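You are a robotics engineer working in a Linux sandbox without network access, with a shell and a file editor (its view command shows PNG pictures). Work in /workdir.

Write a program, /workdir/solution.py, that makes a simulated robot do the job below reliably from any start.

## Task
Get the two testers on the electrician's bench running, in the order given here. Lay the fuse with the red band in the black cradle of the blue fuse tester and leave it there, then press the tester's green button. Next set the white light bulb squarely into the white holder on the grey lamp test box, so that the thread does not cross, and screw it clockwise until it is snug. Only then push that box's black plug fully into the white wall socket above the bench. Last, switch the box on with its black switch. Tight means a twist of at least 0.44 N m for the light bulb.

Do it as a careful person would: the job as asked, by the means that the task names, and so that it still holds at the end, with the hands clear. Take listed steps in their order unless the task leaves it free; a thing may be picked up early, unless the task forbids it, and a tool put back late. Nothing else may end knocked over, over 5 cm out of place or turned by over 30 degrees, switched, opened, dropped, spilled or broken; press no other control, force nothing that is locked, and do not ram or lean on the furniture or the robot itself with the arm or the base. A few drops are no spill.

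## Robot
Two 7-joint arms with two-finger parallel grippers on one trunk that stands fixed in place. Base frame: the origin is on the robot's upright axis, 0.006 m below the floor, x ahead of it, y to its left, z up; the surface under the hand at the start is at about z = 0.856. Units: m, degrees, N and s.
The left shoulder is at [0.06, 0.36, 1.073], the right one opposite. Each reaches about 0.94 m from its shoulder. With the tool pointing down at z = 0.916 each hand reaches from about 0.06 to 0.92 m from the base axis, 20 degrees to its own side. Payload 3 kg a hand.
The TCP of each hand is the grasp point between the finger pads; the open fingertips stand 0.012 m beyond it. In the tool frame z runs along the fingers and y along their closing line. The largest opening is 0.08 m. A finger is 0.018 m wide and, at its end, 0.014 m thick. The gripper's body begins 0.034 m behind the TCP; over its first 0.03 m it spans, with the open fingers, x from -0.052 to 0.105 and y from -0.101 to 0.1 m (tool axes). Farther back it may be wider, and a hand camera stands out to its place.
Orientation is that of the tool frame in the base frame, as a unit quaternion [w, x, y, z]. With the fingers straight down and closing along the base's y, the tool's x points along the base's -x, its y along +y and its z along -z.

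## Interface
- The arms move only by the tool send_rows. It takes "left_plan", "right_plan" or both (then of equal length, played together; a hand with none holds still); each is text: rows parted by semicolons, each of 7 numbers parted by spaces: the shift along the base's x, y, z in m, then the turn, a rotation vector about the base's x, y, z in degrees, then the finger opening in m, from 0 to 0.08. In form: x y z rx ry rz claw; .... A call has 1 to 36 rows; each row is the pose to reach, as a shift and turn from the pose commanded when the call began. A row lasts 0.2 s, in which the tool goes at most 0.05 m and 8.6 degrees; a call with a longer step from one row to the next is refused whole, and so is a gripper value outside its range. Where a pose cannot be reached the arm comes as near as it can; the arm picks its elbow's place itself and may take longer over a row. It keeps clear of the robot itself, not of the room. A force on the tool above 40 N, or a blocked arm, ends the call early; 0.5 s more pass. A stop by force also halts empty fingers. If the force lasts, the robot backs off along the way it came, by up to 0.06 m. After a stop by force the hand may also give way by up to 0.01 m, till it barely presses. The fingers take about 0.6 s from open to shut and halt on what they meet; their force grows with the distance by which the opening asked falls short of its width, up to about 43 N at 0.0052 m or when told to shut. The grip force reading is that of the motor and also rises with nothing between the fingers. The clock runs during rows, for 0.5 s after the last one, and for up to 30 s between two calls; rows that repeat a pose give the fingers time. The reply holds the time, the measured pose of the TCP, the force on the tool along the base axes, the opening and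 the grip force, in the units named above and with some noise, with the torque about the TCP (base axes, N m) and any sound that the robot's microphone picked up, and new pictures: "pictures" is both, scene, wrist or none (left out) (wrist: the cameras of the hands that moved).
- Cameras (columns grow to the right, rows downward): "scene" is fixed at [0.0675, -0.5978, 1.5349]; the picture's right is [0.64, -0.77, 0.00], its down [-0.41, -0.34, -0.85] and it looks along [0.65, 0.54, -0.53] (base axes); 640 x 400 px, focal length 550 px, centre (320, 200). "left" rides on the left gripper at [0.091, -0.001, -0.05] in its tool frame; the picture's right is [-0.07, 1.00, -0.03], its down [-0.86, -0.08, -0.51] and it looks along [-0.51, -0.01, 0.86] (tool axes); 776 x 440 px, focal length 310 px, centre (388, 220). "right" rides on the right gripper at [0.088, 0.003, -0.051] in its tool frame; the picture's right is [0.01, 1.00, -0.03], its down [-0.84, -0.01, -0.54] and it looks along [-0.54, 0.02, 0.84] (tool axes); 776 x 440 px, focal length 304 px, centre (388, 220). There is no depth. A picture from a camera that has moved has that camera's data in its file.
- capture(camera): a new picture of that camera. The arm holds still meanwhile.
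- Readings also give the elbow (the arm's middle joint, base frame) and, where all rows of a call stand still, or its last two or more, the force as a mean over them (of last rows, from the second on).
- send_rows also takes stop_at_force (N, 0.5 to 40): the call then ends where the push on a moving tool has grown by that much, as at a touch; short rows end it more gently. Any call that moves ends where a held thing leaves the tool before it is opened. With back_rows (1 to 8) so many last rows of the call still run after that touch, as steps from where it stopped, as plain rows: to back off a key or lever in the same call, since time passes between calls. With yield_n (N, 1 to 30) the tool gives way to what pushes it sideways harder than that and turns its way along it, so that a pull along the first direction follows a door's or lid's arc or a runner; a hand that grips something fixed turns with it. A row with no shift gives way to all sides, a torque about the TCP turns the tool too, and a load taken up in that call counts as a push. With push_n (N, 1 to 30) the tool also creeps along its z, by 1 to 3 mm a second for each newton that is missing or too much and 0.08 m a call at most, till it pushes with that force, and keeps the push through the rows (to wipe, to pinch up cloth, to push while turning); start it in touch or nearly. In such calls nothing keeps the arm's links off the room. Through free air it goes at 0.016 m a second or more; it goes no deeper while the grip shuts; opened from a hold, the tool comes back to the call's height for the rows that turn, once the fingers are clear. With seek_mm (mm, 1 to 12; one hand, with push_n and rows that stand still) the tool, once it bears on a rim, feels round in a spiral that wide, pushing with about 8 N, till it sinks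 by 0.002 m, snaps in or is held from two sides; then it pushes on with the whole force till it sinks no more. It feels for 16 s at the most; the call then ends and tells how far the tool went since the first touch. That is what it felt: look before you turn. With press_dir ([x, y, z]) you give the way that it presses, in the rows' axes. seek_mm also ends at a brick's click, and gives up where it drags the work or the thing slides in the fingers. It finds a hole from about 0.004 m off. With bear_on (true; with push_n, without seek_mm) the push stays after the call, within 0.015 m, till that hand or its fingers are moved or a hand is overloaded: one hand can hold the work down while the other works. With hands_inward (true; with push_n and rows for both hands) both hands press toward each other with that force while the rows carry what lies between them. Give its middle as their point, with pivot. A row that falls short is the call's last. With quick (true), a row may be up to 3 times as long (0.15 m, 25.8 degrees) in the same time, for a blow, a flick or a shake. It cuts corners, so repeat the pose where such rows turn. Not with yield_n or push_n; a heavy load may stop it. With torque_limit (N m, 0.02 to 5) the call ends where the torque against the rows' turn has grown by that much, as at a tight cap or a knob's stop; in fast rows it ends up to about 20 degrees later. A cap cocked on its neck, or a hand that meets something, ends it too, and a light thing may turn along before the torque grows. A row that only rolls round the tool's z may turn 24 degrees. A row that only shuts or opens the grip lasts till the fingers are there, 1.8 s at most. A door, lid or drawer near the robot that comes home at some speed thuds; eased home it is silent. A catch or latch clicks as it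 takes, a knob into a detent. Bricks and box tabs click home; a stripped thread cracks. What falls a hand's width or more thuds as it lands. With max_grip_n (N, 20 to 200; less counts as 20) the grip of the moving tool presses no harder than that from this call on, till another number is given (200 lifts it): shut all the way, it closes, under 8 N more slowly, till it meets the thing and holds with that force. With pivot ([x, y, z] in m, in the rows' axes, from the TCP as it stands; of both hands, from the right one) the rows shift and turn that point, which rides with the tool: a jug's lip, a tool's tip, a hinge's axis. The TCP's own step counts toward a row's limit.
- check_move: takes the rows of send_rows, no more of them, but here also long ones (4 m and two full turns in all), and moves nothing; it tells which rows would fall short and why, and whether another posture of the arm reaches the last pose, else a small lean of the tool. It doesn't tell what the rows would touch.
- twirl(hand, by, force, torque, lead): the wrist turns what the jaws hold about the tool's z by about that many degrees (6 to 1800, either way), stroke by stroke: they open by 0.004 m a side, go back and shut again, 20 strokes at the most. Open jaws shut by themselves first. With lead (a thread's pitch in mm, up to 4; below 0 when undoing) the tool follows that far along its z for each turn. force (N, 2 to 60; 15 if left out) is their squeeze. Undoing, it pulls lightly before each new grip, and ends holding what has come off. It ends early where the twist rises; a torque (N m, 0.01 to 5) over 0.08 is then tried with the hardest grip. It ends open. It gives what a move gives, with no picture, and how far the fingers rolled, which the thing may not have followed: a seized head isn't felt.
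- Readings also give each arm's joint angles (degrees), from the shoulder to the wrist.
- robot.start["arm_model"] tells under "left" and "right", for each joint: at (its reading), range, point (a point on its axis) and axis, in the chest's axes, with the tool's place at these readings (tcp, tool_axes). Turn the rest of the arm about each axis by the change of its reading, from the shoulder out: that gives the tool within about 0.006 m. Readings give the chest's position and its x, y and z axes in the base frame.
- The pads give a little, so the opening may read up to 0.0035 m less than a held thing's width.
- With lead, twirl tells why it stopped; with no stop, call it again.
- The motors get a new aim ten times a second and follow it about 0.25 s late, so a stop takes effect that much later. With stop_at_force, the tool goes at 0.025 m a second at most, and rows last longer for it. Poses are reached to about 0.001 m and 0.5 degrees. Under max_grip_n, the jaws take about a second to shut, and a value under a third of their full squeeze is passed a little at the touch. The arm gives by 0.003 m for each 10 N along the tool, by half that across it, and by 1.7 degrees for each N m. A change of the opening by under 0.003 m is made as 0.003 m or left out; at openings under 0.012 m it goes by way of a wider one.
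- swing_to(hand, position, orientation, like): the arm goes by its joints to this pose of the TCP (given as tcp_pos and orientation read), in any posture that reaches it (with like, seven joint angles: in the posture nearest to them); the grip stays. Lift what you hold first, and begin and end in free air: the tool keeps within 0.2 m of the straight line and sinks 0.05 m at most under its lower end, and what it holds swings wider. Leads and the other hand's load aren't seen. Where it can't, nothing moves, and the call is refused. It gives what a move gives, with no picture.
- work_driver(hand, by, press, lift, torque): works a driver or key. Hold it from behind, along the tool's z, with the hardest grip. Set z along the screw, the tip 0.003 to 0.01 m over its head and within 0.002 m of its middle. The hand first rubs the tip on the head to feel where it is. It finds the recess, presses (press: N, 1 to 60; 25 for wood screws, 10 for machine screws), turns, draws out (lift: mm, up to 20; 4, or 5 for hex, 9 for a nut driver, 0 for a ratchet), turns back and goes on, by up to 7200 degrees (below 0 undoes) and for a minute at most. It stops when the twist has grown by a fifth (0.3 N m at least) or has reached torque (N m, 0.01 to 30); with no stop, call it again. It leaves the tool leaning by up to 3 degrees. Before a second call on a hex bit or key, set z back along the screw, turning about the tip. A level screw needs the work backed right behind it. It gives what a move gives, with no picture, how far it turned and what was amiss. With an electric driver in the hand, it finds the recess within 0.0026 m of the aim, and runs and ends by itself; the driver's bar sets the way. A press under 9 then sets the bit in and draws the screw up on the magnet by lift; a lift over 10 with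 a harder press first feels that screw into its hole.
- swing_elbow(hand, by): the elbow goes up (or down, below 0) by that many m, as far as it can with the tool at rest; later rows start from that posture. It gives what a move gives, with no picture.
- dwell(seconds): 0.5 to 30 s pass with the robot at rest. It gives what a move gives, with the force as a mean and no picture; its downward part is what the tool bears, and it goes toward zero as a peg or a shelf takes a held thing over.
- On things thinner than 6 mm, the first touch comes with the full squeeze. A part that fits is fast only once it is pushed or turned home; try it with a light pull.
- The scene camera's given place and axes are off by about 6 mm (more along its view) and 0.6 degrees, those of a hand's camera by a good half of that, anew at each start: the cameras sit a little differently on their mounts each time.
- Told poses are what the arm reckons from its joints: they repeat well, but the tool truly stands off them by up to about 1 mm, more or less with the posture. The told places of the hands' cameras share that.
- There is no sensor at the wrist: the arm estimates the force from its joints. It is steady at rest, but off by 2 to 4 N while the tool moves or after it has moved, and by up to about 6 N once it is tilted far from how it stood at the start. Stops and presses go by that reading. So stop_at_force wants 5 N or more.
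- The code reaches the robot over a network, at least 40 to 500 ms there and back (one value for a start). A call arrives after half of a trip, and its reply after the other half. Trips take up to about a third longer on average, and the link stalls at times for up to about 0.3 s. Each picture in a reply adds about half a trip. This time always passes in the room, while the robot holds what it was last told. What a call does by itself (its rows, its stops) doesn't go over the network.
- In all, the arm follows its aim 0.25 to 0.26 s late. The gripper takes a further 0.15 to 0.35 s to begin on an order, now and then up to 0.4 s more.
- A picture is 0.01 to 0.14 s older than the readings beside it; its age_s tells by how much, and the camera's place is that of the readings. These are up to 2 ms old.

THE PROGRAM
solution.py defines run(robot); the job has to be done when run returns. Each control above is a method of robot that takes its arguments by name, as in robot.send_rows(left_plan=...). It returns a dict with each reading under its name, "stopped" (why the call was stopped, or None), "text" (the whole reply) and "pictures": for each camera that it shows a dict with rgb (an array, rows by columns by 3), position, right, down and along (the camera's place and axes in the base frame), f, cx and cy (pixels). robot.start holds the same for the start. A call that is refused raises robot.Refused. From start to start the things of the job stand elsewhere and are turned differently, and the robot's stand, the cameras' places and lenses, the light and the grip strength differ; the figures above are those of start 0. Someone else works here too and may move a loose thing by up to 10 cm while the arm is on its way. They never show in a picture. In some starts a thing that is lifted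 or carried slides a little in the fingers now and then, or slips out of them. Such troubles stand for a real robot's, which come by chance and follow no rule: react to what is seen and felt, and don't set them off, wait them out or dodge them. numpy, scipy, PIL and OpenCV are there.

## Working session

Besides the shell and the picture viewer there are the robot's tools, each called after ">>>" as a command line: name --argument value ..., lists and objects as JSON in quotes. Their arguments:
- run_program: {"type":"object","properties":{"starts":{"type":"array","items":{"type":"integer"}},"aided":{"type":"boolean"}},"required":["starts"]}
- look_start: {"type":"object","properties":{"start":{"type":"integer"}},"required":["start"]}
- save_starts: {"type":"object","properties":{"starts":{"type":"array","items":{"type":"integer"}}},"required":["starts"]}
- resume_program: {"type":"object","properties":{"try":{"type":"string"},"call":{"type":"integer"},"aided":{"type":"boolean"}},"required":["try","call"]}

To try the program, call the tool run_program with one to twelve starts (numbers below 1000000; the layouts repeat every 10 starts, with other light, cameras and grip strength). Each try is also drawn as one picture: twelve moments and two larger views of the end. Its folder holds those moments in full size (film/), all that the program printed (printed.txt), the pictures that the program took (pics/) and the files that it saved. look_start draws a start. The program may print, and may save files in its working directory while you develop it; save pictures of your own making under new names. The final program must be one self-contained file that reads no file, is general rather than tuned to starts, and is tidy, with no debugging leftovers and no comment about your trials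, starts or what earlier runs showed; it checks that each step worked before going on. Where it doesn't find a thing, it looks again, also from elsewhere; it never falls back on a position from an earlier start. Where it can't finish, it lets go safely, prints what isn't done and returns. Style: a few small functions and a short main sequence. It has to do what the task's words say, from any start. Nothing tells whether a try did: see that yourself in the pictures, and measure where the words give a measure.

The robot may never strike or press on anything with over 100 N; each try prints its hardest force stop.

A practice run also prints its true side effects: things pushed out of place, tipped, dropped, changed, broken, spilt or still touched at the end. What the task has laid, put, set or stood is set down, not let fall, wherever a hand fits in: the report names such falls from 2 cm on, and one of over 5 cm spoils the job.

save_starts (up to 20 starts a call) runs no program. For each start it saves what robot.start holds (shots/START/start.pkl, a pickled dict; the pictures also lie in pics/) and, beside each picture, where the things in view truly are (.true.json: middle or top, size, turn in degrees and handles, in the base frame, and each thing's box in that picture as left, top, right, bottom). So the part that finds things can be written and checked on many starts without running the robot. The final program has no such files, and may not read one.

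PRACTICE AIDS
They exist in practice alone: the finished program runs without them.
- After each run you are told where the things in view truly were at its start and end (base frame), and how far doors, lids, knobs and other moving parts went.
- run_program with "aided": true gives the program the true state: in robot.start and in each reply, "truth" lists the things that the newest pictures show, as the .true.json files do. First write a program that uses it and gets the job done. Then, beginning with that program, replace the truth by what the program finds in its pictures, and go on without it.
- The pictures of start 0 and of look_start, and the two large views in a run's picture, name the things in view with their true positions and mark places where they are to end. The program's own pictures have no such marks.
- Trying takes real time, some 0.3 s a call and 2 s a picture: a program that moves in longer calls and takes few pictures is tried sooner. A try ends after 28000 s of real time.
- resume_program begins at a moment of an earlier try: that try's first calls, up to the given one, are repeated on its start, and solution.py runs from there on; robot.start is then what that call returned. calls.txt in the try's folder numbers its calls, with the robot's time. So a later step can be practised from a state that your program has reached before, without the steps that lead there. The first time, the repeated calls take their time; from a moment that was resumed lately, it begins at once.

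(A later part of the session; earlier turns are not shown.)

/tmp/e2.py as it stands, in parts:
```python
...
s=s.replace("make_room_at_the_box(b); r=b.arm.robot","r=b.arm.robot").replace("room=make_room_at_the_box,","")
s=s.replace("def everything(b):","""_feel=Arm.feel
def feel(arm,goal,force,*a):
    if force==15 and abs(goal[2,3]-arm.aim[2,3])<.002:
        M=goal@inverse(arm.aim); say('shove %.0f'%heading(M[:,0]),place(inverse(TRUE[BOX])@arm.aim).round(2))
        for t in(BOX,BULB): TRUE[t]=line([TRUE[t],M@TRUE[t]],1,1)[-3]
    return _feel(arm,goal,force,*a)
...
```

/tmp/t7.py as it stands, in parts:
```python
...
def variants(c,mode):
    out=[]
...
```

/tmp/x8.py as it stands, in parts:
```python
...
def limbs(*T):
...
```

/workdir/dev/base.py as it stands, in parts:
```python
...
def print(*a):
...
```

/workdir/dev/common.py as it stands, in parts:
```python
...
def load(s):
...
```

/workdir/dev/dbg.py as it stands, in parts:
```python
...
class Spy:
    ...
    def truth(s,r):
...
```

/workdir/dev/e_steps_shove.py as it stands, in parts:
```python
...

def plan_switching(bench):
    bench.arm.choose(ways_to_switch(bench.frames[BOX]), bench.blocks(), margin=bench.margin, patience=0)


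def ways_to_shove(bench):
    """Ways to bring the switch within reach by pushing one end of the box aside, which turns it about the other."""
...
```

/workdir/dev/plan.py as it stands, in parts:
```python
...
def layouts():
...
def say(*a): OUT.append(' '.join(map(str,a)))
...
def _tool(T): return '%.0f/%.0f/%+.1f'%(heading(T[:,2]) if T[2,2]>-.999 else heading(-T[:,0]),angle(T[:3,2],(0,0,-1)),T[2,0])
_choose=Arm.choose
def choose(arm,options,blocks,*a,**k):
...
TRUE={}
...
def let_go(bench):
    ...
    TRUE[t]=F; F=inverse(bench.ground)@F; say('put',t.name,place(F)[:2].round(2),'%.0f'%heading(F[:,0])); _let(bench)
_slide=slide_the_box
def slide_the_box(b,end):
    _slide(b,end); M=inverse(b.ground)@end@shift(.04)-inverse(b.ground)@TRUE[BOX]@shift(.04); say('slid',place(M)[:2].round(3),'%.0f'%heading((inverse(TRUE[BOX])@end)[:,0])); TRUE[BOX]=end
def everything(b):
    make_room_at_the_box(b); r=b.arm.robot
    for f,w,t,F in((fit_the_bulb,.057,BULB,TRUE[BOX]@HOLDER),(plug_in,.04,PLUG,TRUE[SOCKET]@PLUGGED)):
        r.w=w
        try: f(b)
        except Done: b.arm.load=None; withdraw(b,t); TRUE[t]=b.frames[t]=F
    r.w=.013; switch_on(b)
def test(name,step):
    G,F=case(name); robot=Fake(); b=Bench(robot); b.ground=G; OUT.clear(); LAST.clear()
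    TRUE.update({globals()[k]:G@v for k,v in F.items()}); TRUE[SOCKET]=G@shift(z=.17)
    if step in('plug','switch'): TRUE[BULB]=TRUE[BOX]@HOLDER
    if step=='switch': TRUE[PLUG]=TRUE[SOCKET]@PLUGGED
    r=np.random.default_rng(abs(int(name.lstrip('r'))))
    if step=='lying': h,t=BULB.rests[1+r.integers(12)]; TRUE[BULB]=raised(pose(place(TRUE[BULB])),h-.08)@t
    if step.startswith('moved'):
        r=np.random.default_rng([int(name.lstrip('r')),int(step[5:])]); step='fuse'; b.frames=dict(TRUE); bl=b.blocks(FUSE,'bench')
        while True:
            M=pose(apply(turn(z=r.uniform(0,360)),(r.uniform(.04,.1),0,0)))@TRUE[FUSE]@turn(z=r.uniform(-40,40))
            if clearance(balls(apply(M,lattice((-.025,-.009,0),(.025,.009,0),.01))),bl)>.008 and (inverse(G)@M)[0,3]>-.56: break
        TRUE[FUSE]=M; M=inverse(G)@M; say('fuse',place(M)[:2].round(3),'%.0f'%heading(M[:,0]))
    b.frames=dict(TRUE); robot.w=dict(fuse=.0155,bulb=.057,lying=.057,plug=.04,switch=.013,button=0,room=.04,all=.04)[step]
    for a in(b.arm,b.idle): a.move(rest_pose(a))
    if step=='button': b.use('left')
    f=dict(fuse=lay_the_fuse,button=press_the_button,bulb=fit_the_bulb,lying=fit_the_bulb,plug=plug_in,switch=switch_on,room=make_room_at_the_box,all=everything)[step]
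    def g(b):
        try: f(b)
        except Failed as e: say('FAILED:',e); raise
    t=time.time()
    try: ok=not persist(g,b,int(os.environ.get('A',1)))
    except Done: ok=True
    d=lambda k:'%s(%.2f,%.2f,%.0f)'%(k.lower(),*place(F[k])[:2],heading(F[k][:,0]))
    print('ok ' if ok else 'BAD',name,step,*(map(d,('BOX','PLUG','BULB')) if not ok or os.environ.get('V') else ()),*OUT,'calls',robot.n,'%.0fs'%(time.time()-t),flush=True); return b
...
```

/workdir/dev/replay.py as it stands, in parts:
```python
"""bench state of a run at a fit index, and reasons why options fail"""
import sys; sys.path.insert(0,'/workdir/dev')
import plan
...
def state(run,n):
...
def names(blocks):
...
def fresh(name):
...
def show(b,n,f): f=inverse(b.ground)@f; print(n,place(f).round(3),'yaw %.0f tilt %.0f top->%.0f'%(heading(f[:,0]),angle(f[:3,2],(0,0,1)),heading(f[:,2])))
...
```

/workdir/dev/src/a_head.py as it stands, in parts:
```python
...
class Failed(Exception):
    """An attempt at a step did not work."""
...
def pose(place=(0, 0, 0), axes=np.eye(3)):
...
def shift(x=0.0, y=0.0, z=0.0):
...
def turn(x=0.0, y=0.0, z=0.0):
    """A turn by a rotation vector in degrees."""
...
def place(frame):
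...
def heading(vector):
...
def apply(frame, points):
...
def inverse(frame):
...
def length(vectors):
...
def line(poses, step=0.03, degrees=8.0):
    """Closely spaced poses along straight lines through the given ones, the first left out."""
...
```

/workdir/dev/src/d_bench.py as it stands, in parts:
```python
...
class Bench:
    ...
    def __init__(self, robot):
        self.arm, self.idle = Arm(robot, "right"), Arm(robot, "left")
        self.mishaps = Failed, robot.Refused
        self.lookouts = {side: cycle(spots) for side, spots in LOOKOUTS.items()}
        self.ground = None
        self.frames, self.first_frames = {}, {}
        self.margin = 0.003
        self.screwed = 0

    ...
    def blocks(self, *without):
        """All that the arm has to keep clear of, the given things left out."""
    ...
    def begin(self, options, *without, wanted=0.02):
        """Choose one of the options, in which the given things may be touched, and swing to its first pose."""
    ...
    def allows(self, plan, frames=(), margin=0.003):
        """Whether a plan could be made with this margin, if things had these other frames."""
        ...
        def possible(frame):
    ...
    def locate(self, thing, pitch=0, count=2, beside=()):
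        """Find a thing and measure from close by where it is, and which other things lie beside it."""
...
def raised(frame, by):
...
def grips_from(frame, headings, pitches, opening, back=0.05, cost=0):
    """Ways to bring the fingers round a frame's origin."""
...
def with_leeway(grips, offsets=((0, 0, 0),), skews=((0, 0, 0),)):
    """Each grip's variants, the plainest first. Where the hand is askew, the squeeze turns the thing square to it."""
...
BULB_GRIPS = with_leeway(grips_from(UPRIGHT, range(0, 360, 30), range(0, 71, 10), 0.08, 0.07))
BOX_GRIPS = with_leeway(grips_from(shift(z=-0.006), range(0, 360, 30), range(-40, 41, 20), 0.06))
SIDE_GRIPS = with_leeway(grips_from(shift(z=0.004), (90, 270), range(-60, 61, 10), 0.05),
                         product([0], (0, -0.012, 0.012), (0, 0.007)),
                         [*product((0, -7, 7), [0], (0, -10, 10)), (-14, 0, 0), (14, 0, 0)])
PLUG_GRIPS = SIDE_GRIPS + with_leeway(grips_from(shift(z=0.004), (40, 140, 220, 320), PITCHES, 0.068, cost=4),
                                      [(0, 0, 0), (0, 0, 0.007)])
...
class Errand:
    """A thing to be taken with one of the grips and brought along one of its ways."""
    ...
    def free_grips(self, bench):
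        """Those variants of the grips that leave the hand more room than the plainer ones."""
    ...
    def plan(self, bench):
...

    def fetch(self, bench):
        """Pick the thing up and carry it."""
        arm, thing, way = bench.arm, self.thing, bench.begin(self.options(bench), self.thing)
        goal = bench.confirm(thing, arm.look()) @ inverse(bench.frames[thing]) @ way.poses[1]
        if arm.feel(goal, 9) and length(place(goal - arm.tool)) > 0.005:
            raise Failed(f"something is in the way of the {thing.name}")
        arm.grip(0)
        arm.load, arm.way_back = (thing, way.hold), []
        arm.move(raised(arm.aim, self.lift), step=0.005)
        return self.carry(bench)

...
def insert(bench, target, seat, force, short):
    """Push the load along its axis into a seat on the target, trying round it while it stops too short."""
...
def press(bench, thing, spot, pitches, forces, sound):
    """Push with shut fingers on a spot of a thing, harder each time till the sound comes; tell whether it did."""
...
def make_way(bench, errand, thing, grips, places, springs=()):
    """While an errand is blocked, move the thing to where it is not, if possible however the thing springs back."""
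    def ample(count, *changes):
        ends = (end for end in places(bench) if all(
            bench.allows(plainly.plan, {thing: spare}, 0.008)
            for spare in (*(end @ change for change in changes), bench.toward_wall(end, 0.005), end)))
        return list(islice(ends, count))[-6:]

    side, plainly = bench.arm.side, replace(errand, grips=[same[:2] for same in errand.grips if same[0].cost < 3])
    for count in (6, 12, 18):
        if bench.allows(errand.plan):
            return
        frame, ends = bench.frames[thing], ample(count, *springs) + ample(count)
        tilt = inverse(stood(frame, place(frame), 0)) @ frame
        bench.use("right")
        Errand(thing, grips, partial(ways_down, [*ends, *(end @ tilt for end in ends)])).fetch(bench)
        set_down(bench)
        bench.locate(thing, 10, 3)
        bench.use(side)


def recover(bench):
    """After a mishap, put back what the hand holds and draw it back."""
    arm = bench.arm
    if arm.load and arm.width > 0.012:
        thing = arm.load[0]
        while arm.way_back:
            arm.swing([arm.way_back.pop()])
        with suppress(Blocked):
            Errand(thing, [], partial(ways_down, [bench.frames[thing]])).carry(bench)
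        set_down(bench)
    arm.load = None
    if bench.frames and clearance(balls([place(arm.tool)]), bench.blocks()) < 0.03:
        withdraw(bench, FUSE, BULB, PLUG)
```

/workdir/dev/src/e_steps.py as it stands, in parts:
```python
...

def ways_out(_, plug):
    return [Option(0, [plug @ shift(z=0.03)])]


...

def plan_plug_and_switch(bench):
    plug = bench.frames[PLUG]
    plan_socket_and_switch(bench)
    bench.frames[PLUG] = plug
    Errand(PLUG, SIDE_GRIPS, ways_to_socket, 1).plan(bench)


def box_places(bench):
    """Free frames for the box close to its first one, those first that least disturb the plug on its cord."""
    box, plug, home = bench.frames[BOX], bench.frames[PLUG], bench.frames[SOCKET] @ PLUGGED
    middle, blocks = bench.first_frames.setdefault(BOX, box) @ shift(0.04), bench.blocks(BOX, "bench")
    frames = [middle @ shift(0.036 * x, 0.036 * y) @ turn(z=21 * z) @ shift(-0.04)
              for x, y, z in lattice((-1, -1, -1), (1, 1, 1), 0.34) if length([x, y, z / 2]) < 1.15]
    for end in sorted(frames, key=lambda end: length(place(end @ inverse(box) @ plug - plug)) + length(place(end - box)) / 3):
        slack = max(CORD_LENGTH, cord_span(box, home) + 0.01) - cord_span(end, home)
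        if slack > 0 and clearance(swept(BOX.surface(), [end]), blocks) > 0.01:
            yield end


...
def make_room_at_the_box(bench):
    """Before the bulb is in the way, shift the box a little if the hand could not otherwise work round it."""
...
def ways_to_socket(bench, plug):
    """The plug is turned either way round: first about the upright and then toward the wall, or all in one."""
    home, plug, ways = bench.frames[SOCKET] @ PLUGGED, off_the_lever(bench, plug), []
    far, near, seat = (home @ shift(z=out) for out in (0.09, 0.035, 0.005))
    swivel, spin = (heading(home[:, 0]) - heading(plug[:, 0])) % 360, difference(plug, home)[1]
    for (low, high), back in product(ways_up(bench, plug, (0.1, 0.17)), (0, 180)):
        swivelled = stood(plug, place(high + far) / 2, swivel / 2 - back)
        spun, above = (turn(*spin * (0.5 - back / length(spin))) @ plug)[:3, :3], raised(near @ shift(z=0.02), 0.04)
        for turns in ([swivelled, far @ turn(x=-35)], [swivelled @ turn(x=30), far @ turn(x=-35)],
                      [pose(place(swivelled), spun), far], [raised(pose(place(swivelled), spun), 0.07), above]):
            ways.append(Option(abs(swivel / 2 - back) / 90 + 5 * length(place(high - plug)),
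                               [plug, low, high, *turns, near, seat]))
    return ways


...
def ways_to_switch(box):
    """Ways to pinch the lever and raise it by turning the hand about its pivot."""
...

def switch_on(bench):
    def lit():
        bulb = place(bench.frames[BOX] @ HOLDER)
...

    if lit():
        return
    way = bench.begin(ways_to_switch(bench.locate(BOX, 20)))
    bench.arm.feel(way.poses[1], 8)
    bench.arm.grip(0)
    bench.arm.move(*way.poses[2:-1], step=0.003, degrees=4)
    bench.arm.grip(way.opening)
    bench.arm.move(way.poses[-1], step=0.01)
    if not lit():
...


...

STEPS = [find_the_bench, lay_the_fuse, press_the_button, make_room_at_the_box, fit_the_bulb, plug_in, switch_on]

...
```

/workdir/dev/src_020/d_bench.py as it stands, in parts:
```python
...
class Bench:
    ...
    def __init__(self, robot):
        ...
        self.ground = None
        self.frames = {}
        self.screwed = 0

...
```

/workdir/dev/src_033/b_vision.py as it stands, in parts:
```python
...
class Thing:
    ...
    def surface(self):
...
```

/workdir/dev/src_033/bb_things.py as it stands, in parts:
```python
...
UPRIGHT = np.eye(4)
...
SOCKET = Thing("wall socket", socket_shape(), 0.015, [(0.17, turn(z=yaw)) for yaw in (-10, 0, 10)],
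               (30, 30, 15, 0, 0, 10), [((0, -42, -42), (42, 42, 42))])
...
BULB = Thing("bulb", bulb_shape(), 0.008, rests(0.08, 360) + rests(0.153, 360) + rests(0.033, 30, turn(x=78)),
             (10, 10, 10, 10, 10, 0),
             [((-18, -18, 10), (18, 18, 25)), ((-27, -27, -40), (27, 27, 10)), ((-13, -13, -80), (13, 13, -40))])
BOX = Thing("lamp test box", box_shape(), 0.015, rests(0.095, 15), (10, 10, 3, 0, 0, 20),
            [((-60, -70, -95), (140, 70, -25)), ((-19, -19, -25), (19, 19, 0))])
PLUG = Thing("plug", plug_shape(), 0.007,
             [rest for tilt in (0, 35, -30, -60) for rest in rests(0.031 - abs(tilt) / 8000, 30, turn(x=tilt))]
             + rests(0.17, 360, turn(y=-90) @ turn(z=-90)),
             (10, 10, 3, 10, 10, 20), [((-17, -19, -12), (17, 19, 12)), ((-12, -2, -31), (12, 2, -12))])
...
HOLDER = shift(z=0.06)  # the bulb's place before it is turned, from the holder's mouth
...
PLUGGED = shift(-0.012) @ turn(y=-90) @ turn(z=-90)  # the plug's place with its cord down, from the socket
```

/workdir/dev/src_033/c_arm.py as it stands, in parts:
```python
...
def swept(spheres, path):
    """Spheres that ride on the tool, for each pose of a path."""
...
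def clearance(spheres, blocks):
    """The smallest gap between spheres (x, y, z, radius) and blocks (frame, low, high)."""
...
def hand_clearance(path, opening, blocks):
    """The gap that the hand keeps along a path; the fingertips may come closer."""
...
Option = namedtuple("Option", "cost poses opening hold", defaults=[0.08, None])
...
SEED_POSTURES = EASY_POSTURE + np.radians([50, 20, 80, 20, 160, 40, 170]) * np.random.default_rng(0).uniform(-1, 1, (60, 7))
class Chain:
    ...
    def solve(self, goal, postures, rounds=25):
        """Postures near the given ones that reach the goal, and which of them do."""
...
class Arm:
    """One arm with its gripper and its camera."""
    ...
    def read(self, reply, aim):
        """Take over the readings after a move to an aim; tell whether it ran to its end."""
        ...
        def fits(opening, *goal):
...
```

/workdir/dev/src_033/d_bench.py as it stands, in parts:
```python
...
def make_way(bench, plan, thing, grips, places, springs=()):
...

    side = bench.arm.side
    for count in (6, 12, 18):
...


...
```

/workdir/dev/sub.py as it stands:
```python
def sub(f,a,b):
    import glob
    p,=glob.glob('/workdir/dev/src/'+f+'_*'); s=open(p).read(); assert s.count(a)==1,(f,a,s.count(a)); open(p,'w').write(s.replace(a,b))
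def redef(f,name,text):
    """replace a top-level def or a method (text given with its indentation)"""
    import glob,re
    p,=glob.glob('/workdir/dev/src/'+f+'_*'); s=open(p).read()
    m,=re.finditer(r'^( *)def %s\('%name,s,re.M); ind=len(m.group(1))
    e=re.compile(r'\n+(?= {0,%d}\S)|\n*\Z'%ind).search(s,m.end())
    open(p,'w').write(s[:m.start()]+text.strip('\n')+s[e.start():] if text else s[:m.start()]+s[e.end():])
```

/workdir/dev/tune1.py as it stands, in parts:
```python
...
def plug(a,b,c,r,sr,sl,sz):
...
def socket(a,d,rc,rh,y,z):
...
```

```bash
cd /workdir && A='## experiment\|## gripped' dev/lg 033 "^##|^\.[0-9]* send"
```

```text
=== 033_start8
## gripped 62
.63 r t 119.3 [0.7417, -0.4179, 0.9435] F [-2.2, 0.3, 3.8] M [-0.11, 0.42, -0.08] w 0.0399 
## (0, 0, 0) plug [-0.021 0.184 0.023] 113.0 1 box [-0.129 0.053 0.049] 8.0
.66 r t 121.4 [0.7314, -0.4155, 0.9434] F [-1.0, -0.8, -1.9] M [0.18, -0.07, -0.06] w 0.0399 
## (-0.01, 0, -3.5) plug [-0.033 0.176 0.017] 123.0 45 box [-0.14 0.053 0.049] 4.0
.69 r t 123.4 [0.7209, -0.4132, 0.9433] F [1.7, 0.0, -3.8] M [0.53, -0.04, -0.09] w 0.0399 
## (-0.02, 0, -7) plug [-0.033 0.176 0.017] 123.0 45 box [-0.15 0.053 0.049] 1.0
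.72 r t 125.5 [0.7114, -0.4105, 0.9434] F [-0.1, -0.5, -1.8] M [0.06, -0.17, -0.12] w 0.0399 
## (-0.03, 0, -10.5) plug [-0.033 0.176 0.017] 123.0 45 box [-0.16 0.053 0.049] -2.0
.75 r t 127.5 [0.7011, -0.408, 0.9435] F [0.4, 0.3, -0.2] M [0.58, -0.24, 0.07] w 0.0399 
## (-0.04, 0, -14) plug [-0.033 0.176 0.017] 123.0 45 box [-0.17 0.053 0.049] -5.0
.78 r t 130.4 [0.7011, -0.428, 0.9433] F [0.2, 2.7, -1.4] M [-0.21, 0.14, 0.14] w 0.0399 
## (-0.04, -0.02, -14) plug [-0.033 0.176 0.017] 123.0 45 box [-0.17 0.034 0.049] -5.0
.81 r t 133.2 [0.681, -0.4277, 0.9432] F [0.0, 0.2, -1.7] M [0.17, -0.07, 0.11] w 0.0399 
## (-0.06, -0.02, -14) plug [-0.033 0.176 0.017] 123.0 45 box [-0.19 0.034 0.049] -5.0
.84 r t 137.1 [0.6513, -0.4282, 0.9431] F [0.4, 0.5, -2.9] M [-0.03, -0.02, -0.09] w 0.0399 
## (-0.09, -0.02, -14) plug [-0.033 0.176 0.017] 123.0 45 box [-0.22 0.034 0.049] -5.0
.87 r t 144.2 [0.654, -0.367, 0.9431] F [0.8, -0.3, -3.1] M [0.21, -0.31, -0.07] w 0.0399 
## (-0.09, 0.03, -30) plug [-0.033 0.176 0.017] 123.0 45 box [-0.219 0.084 0.049] -20.0
.90 r t 149.4 [0.6615, -0.3257, 0.943] F [1.4, -0.2, -2.6] M [0.12, -0.39, -0.18] w 0.0399 
## (-0.09, 0.06, -50) plug [-0.033 0.176 0.017] 123.0 45 box [-0.218 0.114 0.049] -39.0
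```

```bash
cd /workdir
cat > /tmp/e4.py <<'E'
import sys; sys.path.insert(0,'/workdir/dev')
from sub import *
sub('e','[raised(pose(place(swivelled), spun), 0.07), above]','[raised(pose(place(swivelled), plug[:3, :3]), 0.07), pose(place(above), spun), above]')
E
python3 /tmp/e4.py
cat > /tmp/x9.py <<'E'
import sys; sys.path.insert(0,'/workdir/dev')
from replay import *
b=fresh('8'); B0=b.frames[BOX]; e=Errand(PLUG,[s[:2] for s in SIDE_GRIPS],ways_to_socket,1)
for d in eval(sys.argv[1]):
    B=pose(b.ground[:3,:3]@(d[0],d[1],0))@B0@shift(.04)@turn(z=d[2])@shift(-.04); b.frames[BOX]=B; b.frames[BULB]=B@HOLDER; show(b,str(d)+str(b.allows(plan_socket_and_switch)),B)
    for x,y in product((-.04,-.09,-.14),(-.14,.22,.28)):
        out=''
        for tilt in (UPRIGHT,shift(z=-.007)@turn(x=-45)):
            for yaw in (30,60,90,120,150,180):
                out+='+' if b.allows(e.plan,{PLUG:b.ground@shift(x,y,.031)@turn(z=yaw)@tilt}) else '.'
            out+=' '
        print('  ',x,y,out,flush=True)
E
python3 /tmp/x9.py "[(0,.043,-24)]" >/tmp/o1 & python3 /tmp/x9.py "[(-.044,0,-14)]" > /tmp/o2; wait; cat /tmp/o1 /tmp/o2 | cut -c1-250
```

```text
(0, 0.043, -24)True [-0.17   0.102  0.096] yaw -14 tilt 0 top->0
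   -0.04 -0.14 .+++.. ...... 
   -0.04 0.22 ...... ...... 
   -0.04 0.28 ...+.. .+.... 
   -0.09 -0.14 +++++. .+.... 
   -0.09 0.22 ...... ...... 
   -0.09 0.28 ..+... .+.... 
   -0.14 -0.14 ++++++ .+.... 
   -0.14 0.22 ...... ...... 
   -0.14 0.28 ..++.. .+.... 
(-0.044, 0, -14)True [-0.215  0.052  0.096] yaw -4 tilt 0 top->0
   -0.04 -0.14 .+++.. ...... 
   -0.04 0.22 ..++.. ...... 
   -0.04 0.28 ..++.. ...... 
   -0.09 -0.14 +++... ...... 
   -0.09 0.22 .+.... ...... 
   -0.09 0.28 ..++.. ...... 
   -0.14 -0.14 +++... ...... 
   -0.14 0.22 .+.... ...... 
   -0.14 0.28 .+++.. ...... 
```

```bash
cd /workdir && cat >> dev/replay.py <<'E'
def ends(b,grips,lo=-.02):
    e=Errand(PLUG,grips,ways_to_socket,1); bl=b.blocks(PLUG); N=names(bl); home=b.frames[SOCKET]@PLUGGED; seen=set()
    for g in list(e.free_grips(b))[::-1]:
        k=plan._tool(home@g.hold)
        if k in seen: continue
        seen.add(k); out=[]; m=1
        for T in (g.poses[1],home@shift(z=.005)@g.hold,home@shift(z=.028)@g.hold):
            S,ok=b.arm.chain.solve(T,SEED_POSTURES); c=np.array([[clearance(b.arm.chain.limbs([s]),[x]) for x in bl] for s in S[ok]]); h=[hand_clearance([T],.05,[x]) for x in bl]; m=min(m,*h)
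            out.append('%.0f %s '%(1000*min(h),N[np.argmin(h)][:6])+('/ %.0f %s'%(1000*c.min(1).max(),N[c[c.min(1).argmax()].argmin()][:6]) if ok.any() else 'unreach'))
        if m>lo: print('  ',plan._tool(g.poses[1]),k,out)
E
cat > /tmp/x4.py <<'E'
import sys; sys.path.insert(0,'/workdir/dev')
from replay import *
for n in ('6','8'):
    b=fresh(n); print(place(b.ground),heading(b.ground[:,0])); b.frames[BULB]=b.frames[BOX]@HOLDER; ends(b,SIDE_GRIPS)
for n in (8,18,28,38,48,58,6,16,26,36,3,13,23,33):
    t=truth(str(n)); s=t['lamp test box socket']; G=pose(s['centre'])@turn(z=s['yaw']+90)@shift(-.011,0,-.17)
    print(n,place(G).round(3),s['yaw'],*[(apply(inverse(G),t[k]['centre']).round(3),t[k]['yaw']-s['yaw']-90,t[k].get('tilt')) for k in('lamp test box','lamp test box plug') if k in t])
E
python3 /tmp/x4.py | cut -c1-250
```

```text
[ 0.789  -0.4296  0.853 ] -2.0
   27/33/-0.5 -2/120/-0.9 ['11 lamp t / 45 parts ', '-10 bench / 32 parts ', '-10 bench / 17 parts ']
   36/24/-0.3 -2/110/-0.9 ['17 lamp t / 77 parts ', '-3 bulb / 48 bulb', '-9 bulb / 41 parts ']
   55/17/-0.2 -2/100/-1.0 ['20 lamp t / 91 bulb', '-6 bulb / 36 parts ', '-9 bulb / 15 parts ']
   90/7/-0.0 -2/90/-1.0 ['15 lamp t / 85 bulb', '-5 bulb unreach', '-9 bulb unreach']
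   125/17/+0.2 -2/80/-1.0 ['15 wall s / 77 wall s', '-6 bulb unreach', '-8 bulb unreach']
[ 0.911  -0.4666  0.855 ] -2.0
   12/41/+0.6 -2/50/-0.8 ['9 lamp t / 27 lamp t', '-1 bulb / 24 bulb', '-5 bulb / 46 bulb']
8 [ 0.911 -0.467  0.855] -92.0 (array([-0.131,  0.049,  0.048]), 10.0, 0) (array([-0.026,  0.184,  0.022]), 115.0, 1)
18 [ 0.811 -0.464  0.854] -92.0 (array([-0.131,  0.049,  0.048]), 9.0, 0) (array([-0.026,  0.184,  0.022]), 115.0, 1)
28 [ 0.911 -0.467  0.855] -92.0 (array([-0.131,  0.049,  0.047]), 10.0, 0) (array([-0.026,  0.184,  0.021]), 115.0, 1)
38 [ 0.911 -0.468  0.842] -92.0 (array([-0.131,  0.049,  0.047]), 9.0, 0) (array([-0.026,  0.185,  0.021]), 115.0, 1)
48 [ 0.911 -0.467  0.855] -92.0 (array([-0.131,  0.049,  0.047]), 10.0, 0) (array([-0.026,  0.184,  0.021]), 115.0, 1)
58 [ 0.811 -0.464  0.858] -92.0 (array([-0.131,  0.049,  0.047]), 9.0, 0) (array([-0.026,  0.184,  0.021]), 115.0, 1)
6 [ 0.789 -0.43   0.853] -92.0 (array([-0.119,  0.121,  0.047]), 2.0, 0) (array([-0.082, -0.013,  0.021]), -88.0, 1)
16 [ 0.789 -0.43   0.858] -92.0 (array([-0.119,  0.121,  0.047]), 2.0, 0) (array([-0.082, -0.013,  0.021]), -88.0, 1)
26 [ 0.789 -0.43   0.859] -92.0 (array([-0.119,  0.121,  0.048]), 2.0, 0) (array([-0.082, -0.013,  0.022]), -88.0, 1)
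36 [ 0.789 -0.43   0.857] -92.0 (array([-0.119,  0.121,  0.047]), 2.0, 0) (array([-0.082, -0.013,  0.021]), -88.0, 1)
3 [ 0.763 -0.658  0.855] -93.0 (array([-0.117,  0.189,  0.047]), -1.0, 0) (array([-0.032,  0.068,  0.021]), 116.0, 14)
13 [ 0.824 -0.461  0.844] -93.0 (array([-0.117,  0.188,  0.047]), -1.0, 0) (array([-0.031,  0.067,  0.021]), 116.0, 14)
23 [ 0.927 -0.417  0.858] -93.0 (array([-0.117,  0.188,  0.048]), -1.0, 0) (array([-0.032,  0.067,  0.021]), 116.0, 14)
33 [ 0.824 -0.461  0.858] -93.0 (array([-0.117,  0.188,  0.048]), -1.0, 0) (array([-0.031,  0.067,  0.021]), 116.0, 14)
```

```bash
cd /workdir && cp -r dev/src dev/src_034 && cat > /tmp/e5.py <<'E'
import sys; sys.path.insert(0,'/workdir/dev')
from sub import *
for n in ('ways_out','plan_socket_and_switch','plan_plug_and_switch','box_places','slide_the_box','make_room_at_the_box'): redef('e',n,'')
sub('e','press_the_button, make_room_at_the_box, ','press_the_button, ')
sub('d','self.frames, self.first_frames = {}, {}','self.frames = {}')
sub('d','BOX_GRIPS = with_leeway(grips_from(shift(z=-0.006), range(0, 360, 30), range(-40, 41, 20), 0.06))\n','')
sub('d','''    def fetch(self, bench):''','''    def plan_plainly(self, bench):
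        replace(self, grips=[variants[:2] for variants in self.grips if variants[0].cost < 3]).plan(bench)

    def fetch(self, bench):''')
sub('d','bench.allows(plainly.plan,','bench.allows(errand.plan_plainly,')
sub('d','side, plainly = bench.arm.side, replace(errand, grips=[same[:2] for same in errand.grips if same[0].cost < 3])','side = bench.arm.side')
sub('d','def recover(bench):','''def ways_to_shove(bench, plan):
    """Ways to make a plan possible by pushing one end of the box aside, which turns the box about its other end."""
    box, blocks = bench.frames[BOX], bench.blocks(BOX, BULB, "bench")
    for degrees, (end, side) in product((6, 9, 12, 15), ((-1, -1), (-1, 1), (1, 1))):
        pivot, spot = box @ shift(0.04 - 0.14 * end), box @ shift(0.04 + 0.08 * end, 0.09 * side, -0.033)
        needed, made = (pivot @ turn(z=-end * side * by) @ inverse(pivot) for by in (degrees, degrees + 4))
        if clearance(swept(BOX.surface(), [made @ box]), blocks) > 0.005 and bench.allows(
                plan, {thing: needed @ bench.frames[thing] for thing in (BOX, BULB)}, 0.005):
            for cost, (above, beside), *_ in grips_from(spot, range(0, 360, 45), (-20, 0, 20, 40), 0):
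                if hand_clearance([above, beside], 0, bench.blocks()) > 0.008:
                    yield Option(cost + degrees / 6, [above, beside, made @ beside, made @ above], 0)


def shove_the_box(bench, plan):
    """Turn the box a little with the fingertips, if that makes a plan possible."""
    with suppress(Blocked):
        for goal in bench.begin(ways_to_shove(bench, plan), BOX, BULB).poses[1:]:
            bench.arm.feel(goal, 15, 0.004)
        bench.frames[BULB] = bench.locate(BOX, 20) @ HOLDER


def recover(bench):''')
sub('d','''    arm.load = None
    if bench.frames and clearance''','''    arm.load = None
    if arm.opening < arm.width - 0.005 or bench.frames and clearance''')
redef('e','plug_in','''
def fetch_the_plug(bench):
    """Bring the plug before the socket; the box or the plug is shifted first only if there is no other way."""
    errand, bulb = Errand(PLUG, SIDE_GRIPS, ways_to_socket, 1), bench.frames[BULB]
    if not bench.allows(errand.plan):
        shove_the_box(bench, errand.plan_plainly)
        bench.locate(PLUG, 10, 3)
        for give in (0, 0.01, -0.01):  # the box slides at a touch, so the hand may pass this much closer to the bulb
            bulb = pose(give * bench.ground[:3, 1]) @ bench.frames[BOX] @ HOLDER
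            if bench.allows(errand.plan, {BULB: bulb}):
                bench.frames[BULB] = bulb
                break
    errand.grips = PLUG_GRIPS
    make_way(bench, errand, PLUG, PLUG_GRIPS, plug_places, [shift(z=-0.006) @ turn(x=-45), turn(z=8), turn(z=-8)])
    errand.fetch(bench)


def plug_in(bench):
    def proud():
        """By how much the plug stands out of the socket."""
        plug = inverse(bench.frames[SOCKET] @ PLUGGED) @ bench.locate(PLUG, 25, 3)
        return plug[2, 3] if length(place(plug)) < 0.02 else np.inf

    if proud() == np.inf:
        fetch_the_plug(bench)
        bench.arm.sounds = ""
        insert(bench, SOCKET, bench.frames[SOCKET] @ PLUGGED, 36, 0.009)
        let_go(bench)
    if "snap" not in bench.arm.sounds or proud() > 0.003:
        if proud() < np.inf:
            press(bench, PLUG, shift(z=0.012), (-20, 20), [38], "snap")
        if proud() > 0.003:
            raise Failed("the plug is not fully in")
''')
sub('e','errand, bulb = Errand(PLUG, SIDE_GRIPS, ways_to_socket, 1), bench.frames[BULB]','errand = Errand(PLUG, SIDE_GRIPS, ways_to_socket, 1)')
sub('e','(0.09, 0.035, 0.005)','(0.09, 0.028, 0.005)')
sub('e','def switch_on(bench):','''def plan_switching(bench):
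    bench.arm.choose(ways_to_switch(bench.frames[BOX]), bench.blocks(), margin=bench.margin, patience=0)


def switch_on(bench):''')
sub('e','''    way = bench.begin(ways_to_switch(bench.locate(BOX, 20)))
''','''    bench.locate(BOX, 20)
    if not bench.allows(plan_switching):
        shove_the_box(bench, plan_switching)
    way = bench.begin(ways_to_switch(bench.frames[BOX]))
''')
p='/workdir/dev/plan.py'; s=open(p).read()
a=s.index('_slide=slide'); b=s.index('def everything')
s=s[:a]+"""_feel=Arm.feel
def feel(arm,goal,force,*a):
    if force==15 and abs(goal[2,3]-arm.aim[2,3])<.002:
        M=goal@inverse(arm.aim); say('shove %.0f'%heading(M[:,0]),place(inverse(TRUE[BOX])@arm.aim).round(2))
        for t in(BOX,BULB): TRUE[t]=line([TRUE[t],M@TRUE[t]],1,1)[-3]
    return _feel(arm,goal,force,*a)
Arm.feel=feel
"""+s[b:].replace("make_room_at_the_box(b); ","").replace("room=make_room_at_the_box,","")
open(p,'w').write(s)
E
python3 /tmp/e5.py; cat > /tmp/t.py <<'E'
import sys; sys.path.insert(0,'/workdir/dev')
from replay import *
for n in range(10): print(n,truth(str(n))['lamp test box plug'].get('tilt') if 'lamp test box plug' in truth(str(n)) else None,end='; ')
F=pickle.load(open('/workdir/runs/027_start3/fits.pkl','rb')); b,_=state('027_start3',12)
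for i,f in enumerate(F[:17]):
    if f[1]=='plug': show(b,str(i),f[2])
E
python3 /tmp/t.py; dev/pp all 8 6 2 7
```

```text
0 1; 1 1; 2 1; 3 14; 4 21; 5 1; 6 1; 7 9; 8 1; 9 0; 3 [-0.035  0.063  0.029] yaw 118 tilt 13 top->-135
15 [-0.057  0.069  0.031] yaw 113 tilt 11 top->-158
16 [-0.057  0.069  0.03 ] yaw 112 tilt 11 top->-158
BAD 8 all box(-0.17,0.04,10) plug(-0.03,0.18,115) bulb(-0.26,0.40,2) [c1.9 30/40/-0.6>-40/40/-0.6 gap13 o80 n8 6s] FAILED: the right hand finds no clear way calls 43 18s
BAD 6 all box(-0.16,0.12,2) plug(-0.08,-0.01,-88) bulb(-0.27,0.40,2) [c2.2 0/40/-0.6>-50/40/-0.6 gap16 o80 n8 3s] [c4.8 50/20/+0.3>14/103/+0.6 gap5 o68 n10 3s] FAILED: the right hand finds no clear way calls 93 21s
ok  2 all [c2.5 30/40/-0.6>-50/40/-0.6 gap16 o80 n8 5s] [c5.0 79/20/-0.3>10/77/+0.6 gap8 o68 n11 2s] [c0.1 -88/45/+0.7>-88/9/+0.2 gap17 o30 n7 0s] calls 115 14s
ok  7 all [c3.4 90/60/-0.9>-20/60/-0.9 gap12 o80 n8 1s] [c6.3 61/61/+0.9>77/60/+0.9 gap5 o50 n7 1s] put plug [-0.09 -0.02] -18 [c2.5 77/20/+0.3>5/110/+0.9 gap19 o50 n11 3s] [c0.1 -27/45/+0.7>-27/9/+0.2 gap17 o30 n7 0s] calls 180 49s
```

```bash
cd /workdir && cat > /tmp/t.py <<'E'
import sys; sys.path.insert(0,'/workdir/dev')
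from replay import *
L=pickle.load(open('/workdir/dev/layouts.pkl','rb'))
for run,n in (('027_start3',3),('023_start4',4),('022_start7',7)):
    F=pickle.load(open(glob.glob('/workdir/runs/%s*'%run)[0]+'/fits.pkl','rb')); b,_=state(run,14)
    for i,f in [(i,f) for i,f in enumerate(F) if f[1]=='plug'][:3]: show(b,run+' '+str(i),f[2]); print('     x,y axis z',f[2][2,:2].round(2))
    show(b,'lay',b.ground@L[n]['PLUG'])
E
python3 /tmp/t.py; cat > /tmp/x8.py <<'E'
import sys; sys.path.insert(0,'/workdir/dev')
from replay import *
for n in sys.argv[1:]:
  b=fresh(n); B0=b.frames[BOX]; b.frames[PLUG]=b.frames[SOCKET]@PLUGGED
  for spot,dirs in (((-.04,-.07),(90,115,135)),((.12,.07),(-90,-115,-135)),((.03,-.07),(90,120))):
    for a in dirs:
      out=[]
      for by in (.02,.035,.05,.065):
        d=by*np.array([np.cos(np.radians(a)),np.sin(np.radians(a)),0]); r=np.array([spot[0]-.04,spot[1],0]); th=np.degrees(np.cross(r,d)[2]/(.11**2+r@r))
        B=B0@shift(*spot)@pose(d)@turn(z=th)@inverse(shift(*spot)); b.frames[BOX]=B; b.frames[BULB]=B@HOLDER
        try: o,q=plan._choose(b.arm,ways_to_switch(B),b.blocks(),margin=0); sw=hand_clearance(line([o.poses[0],*o.poses]),o.opening,b.blocks())
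        except Blocked: sw=-.001
        out.append('%.0f (%.0fdeg %.0fmm)'%(sw*1000,th,1000*length(place((B-B0)@shift(.04)))))
      print(n,spot,a,*out)
E
python3 /tmp/x8.py 6 8 >/tmp/o1 & python3 /tmp/x8.py 3 > /tmp/o2; wait; cat /tmp/o1 /tmp/o2 | cut -c1-250
```

```text
027_start3 3 [-0.035  0.063  0.029] yaw 118 tilt 13 top->-135
     x,y axis z [ 0.07 -0.21]
027_start3 15 [-0.057  0.069  0.031] yaw 113 tilt 11 top->-158
     x,y axis z [-0.   -0.19]
027_start3 16 [-0.057  0.069  0.03 ] yaw 112 tilt 11 top->-158
     x,y axis z [ 0.   -0.19]
lay [-0.032  0.068  0.031] yaw 116 tilt 0 top->0
023_start4 3 [-0.024  0.06   0.028] yaw 14 tilt 21 top->-75
     x,y axis z [-0.01  0.36]
023_start4 20 [-0.025  0.059  0.029] yaw 14 tilt 21 top->-79
     x,y axis z [0.02 0.36]
023_start4 28 [-0.009  0.157  0.03 ] yaw 116 tilt 41 top->27
     x,y axis z [-0.01  0.66]
lay [-0.025  0.062  0.03 ] yaw 14 tilt 0 top->0
022_start7 4 [-0.03   0.068  0.03 ] yaw -18 tilt 6 top->151
     x,y axis z [ 0.11 -0.02]
022_start7 20 [-0.031  0.07   0.032] yaw -17 tilt 10 top->154
     x,y axis z [ 0.17 -0.03]
022_start7 21 [-0.035  0.068  0.032] yaw -18 tilt 10 top->154
     x,y axis z [ 0.17 -0.03]
lay [-0.029  0.07   0.032] yaw -18 tilt 0 top->0
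6 (-0.04, -0.07) 90 -1 (-4deg 15mm) -1 (-7deg 26mm) -1 (-10deg 37mm) -1 (-13deg 48mm)
6 (-0.04, -0.07) 115 -1 (-5deg 11mm) -1 (-9deg 19mm) 2 (-12deg 27mm) 12 (-16deg 36mm)
6 (-0.04, -0.07) 135 -1 (-5deg 10mm) 1 (-9deg 18mm) 5 (-13deg 27mm) 11 (-17deg 35mm)
6 (0.12, 0.07) -90 -1 (-4deg 15mm) 2 (-7deg 26mm) 8 (-10deg 37mm) 9 (-13deg 48mm)
6 (0.12, 0.07) -115 -1 (-2deg 19mm) 0 (-4deg 33mm) 6 (-5deg 46mm) 12 (-7deg 60mm)
6 (0.12, 0.07) -135 -1 (-0deg 20mm) -1 (-1deg 35mm) 1 (-1deg 50mm) 11 (-1deg 65mm)
6 (0.03, -0.07) 90 -1 (-1deg 20mm) -1 (-1deg 35mm) -1 (-2deg 50mm) -1 (-2deg 65mm)
6 (0.03, -0.07) 120 -1 (-3deg 18mm) -1 (-5deg 31mm) -1 (-7deg 45mm) 10 (-10deg 58mm)
8 (-0.04, -0.07) 90 -1 (-4deg 15mm) -1 (-7deg 26mm) -1 (-10deg 37mm) -1 (-13deg 48mm)
8 (-0.04, -0.07) 115 -1 (-5deg 11mm) 5 (-9deg 19mm) 9 (-12deg 27mm) 9 (-16deg 36mm)
8 (-0.04, -0.07) 135 1 (-5deg 10mm) 10 (-9deg 18mm) 13 (-13deg 27mm) 17 (-17deg 35mm)
8 (0.12, 0.07) -90 -1 (-4deg 15mm) 9 (-7deg 26mm) 15 (-10deg 37mm) 15 (-13deg 48mm)
8 (0.12, 0.07) -115 -1 (-2deg 19mm) 11 (-4deg 33mm) 15 (-5deg 46mm) 15 (-7deg 60mm)
8 (0.12, 0.07) -135 -1 (-0deg 20mm) 8 (-1deg 35mm) 15 (-1deg 50mm) 15 (-1deg 65mm)
8 (0.03, -0.07) 90 -1 (-1deg 20mm) -1 (-1deg 35mm) -1 (-2deg 50mm) -1 (-2deg 65mm)
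8 (0.03, -0.07) 120 -1 (-3deg 18mm) 2 (-5deg 31mm) 2 (-7deg 45mm) 9 (-10deg 58mm)
3 (-0.04, -0.07) 90 -1 (-4deg 15mm) 1 (-7deg 26mm) 8 (-10deg 37mm) 14 (-13deg 48mm)
3 (-0.04, -0.07) 115 2 (-5deg 11mm) 11 (-9deg 19mm) 14 (-12deg 27mm) 13 (-16deg 36mm)
3 (-0.04, -0.07) 135 6 (-5deg 10mm) 11 (-9deg 18mm) 7 (-13deg 27mm) 17 (-17deg 35mm)
3 (0.12, 0.07) -90 -1 (-4deg 15mm) -1 (-7deg 26mm) 2 (-10deg 37mm) 8 (-13deg 48mm)
3 (0.12, 0.07) -115 -1 (-2deg 19mm) -1 (-4deg 33mm) 8 (-5deg 46mm) 8 (-7deg 60mm)
3 (0.12, 0.07) -135 -1 (-0deg 20mm) 2 (-1deg 35mm) 6 (-1deg 50mm) 8 (-1deg 65mm)
3 (0.03, -0.07) 90 -1 (-1deg 20mm) 2 (-1deg 35mm) 1 (-2deg 50mm) 8 (-2deg 65mm)
3 (0.03, -0.07) 120 2 (-3deg 18mm) 12 (-5deg 31mm) 7 (-7deg 45mm) 12 (-10deg 58mm)
```

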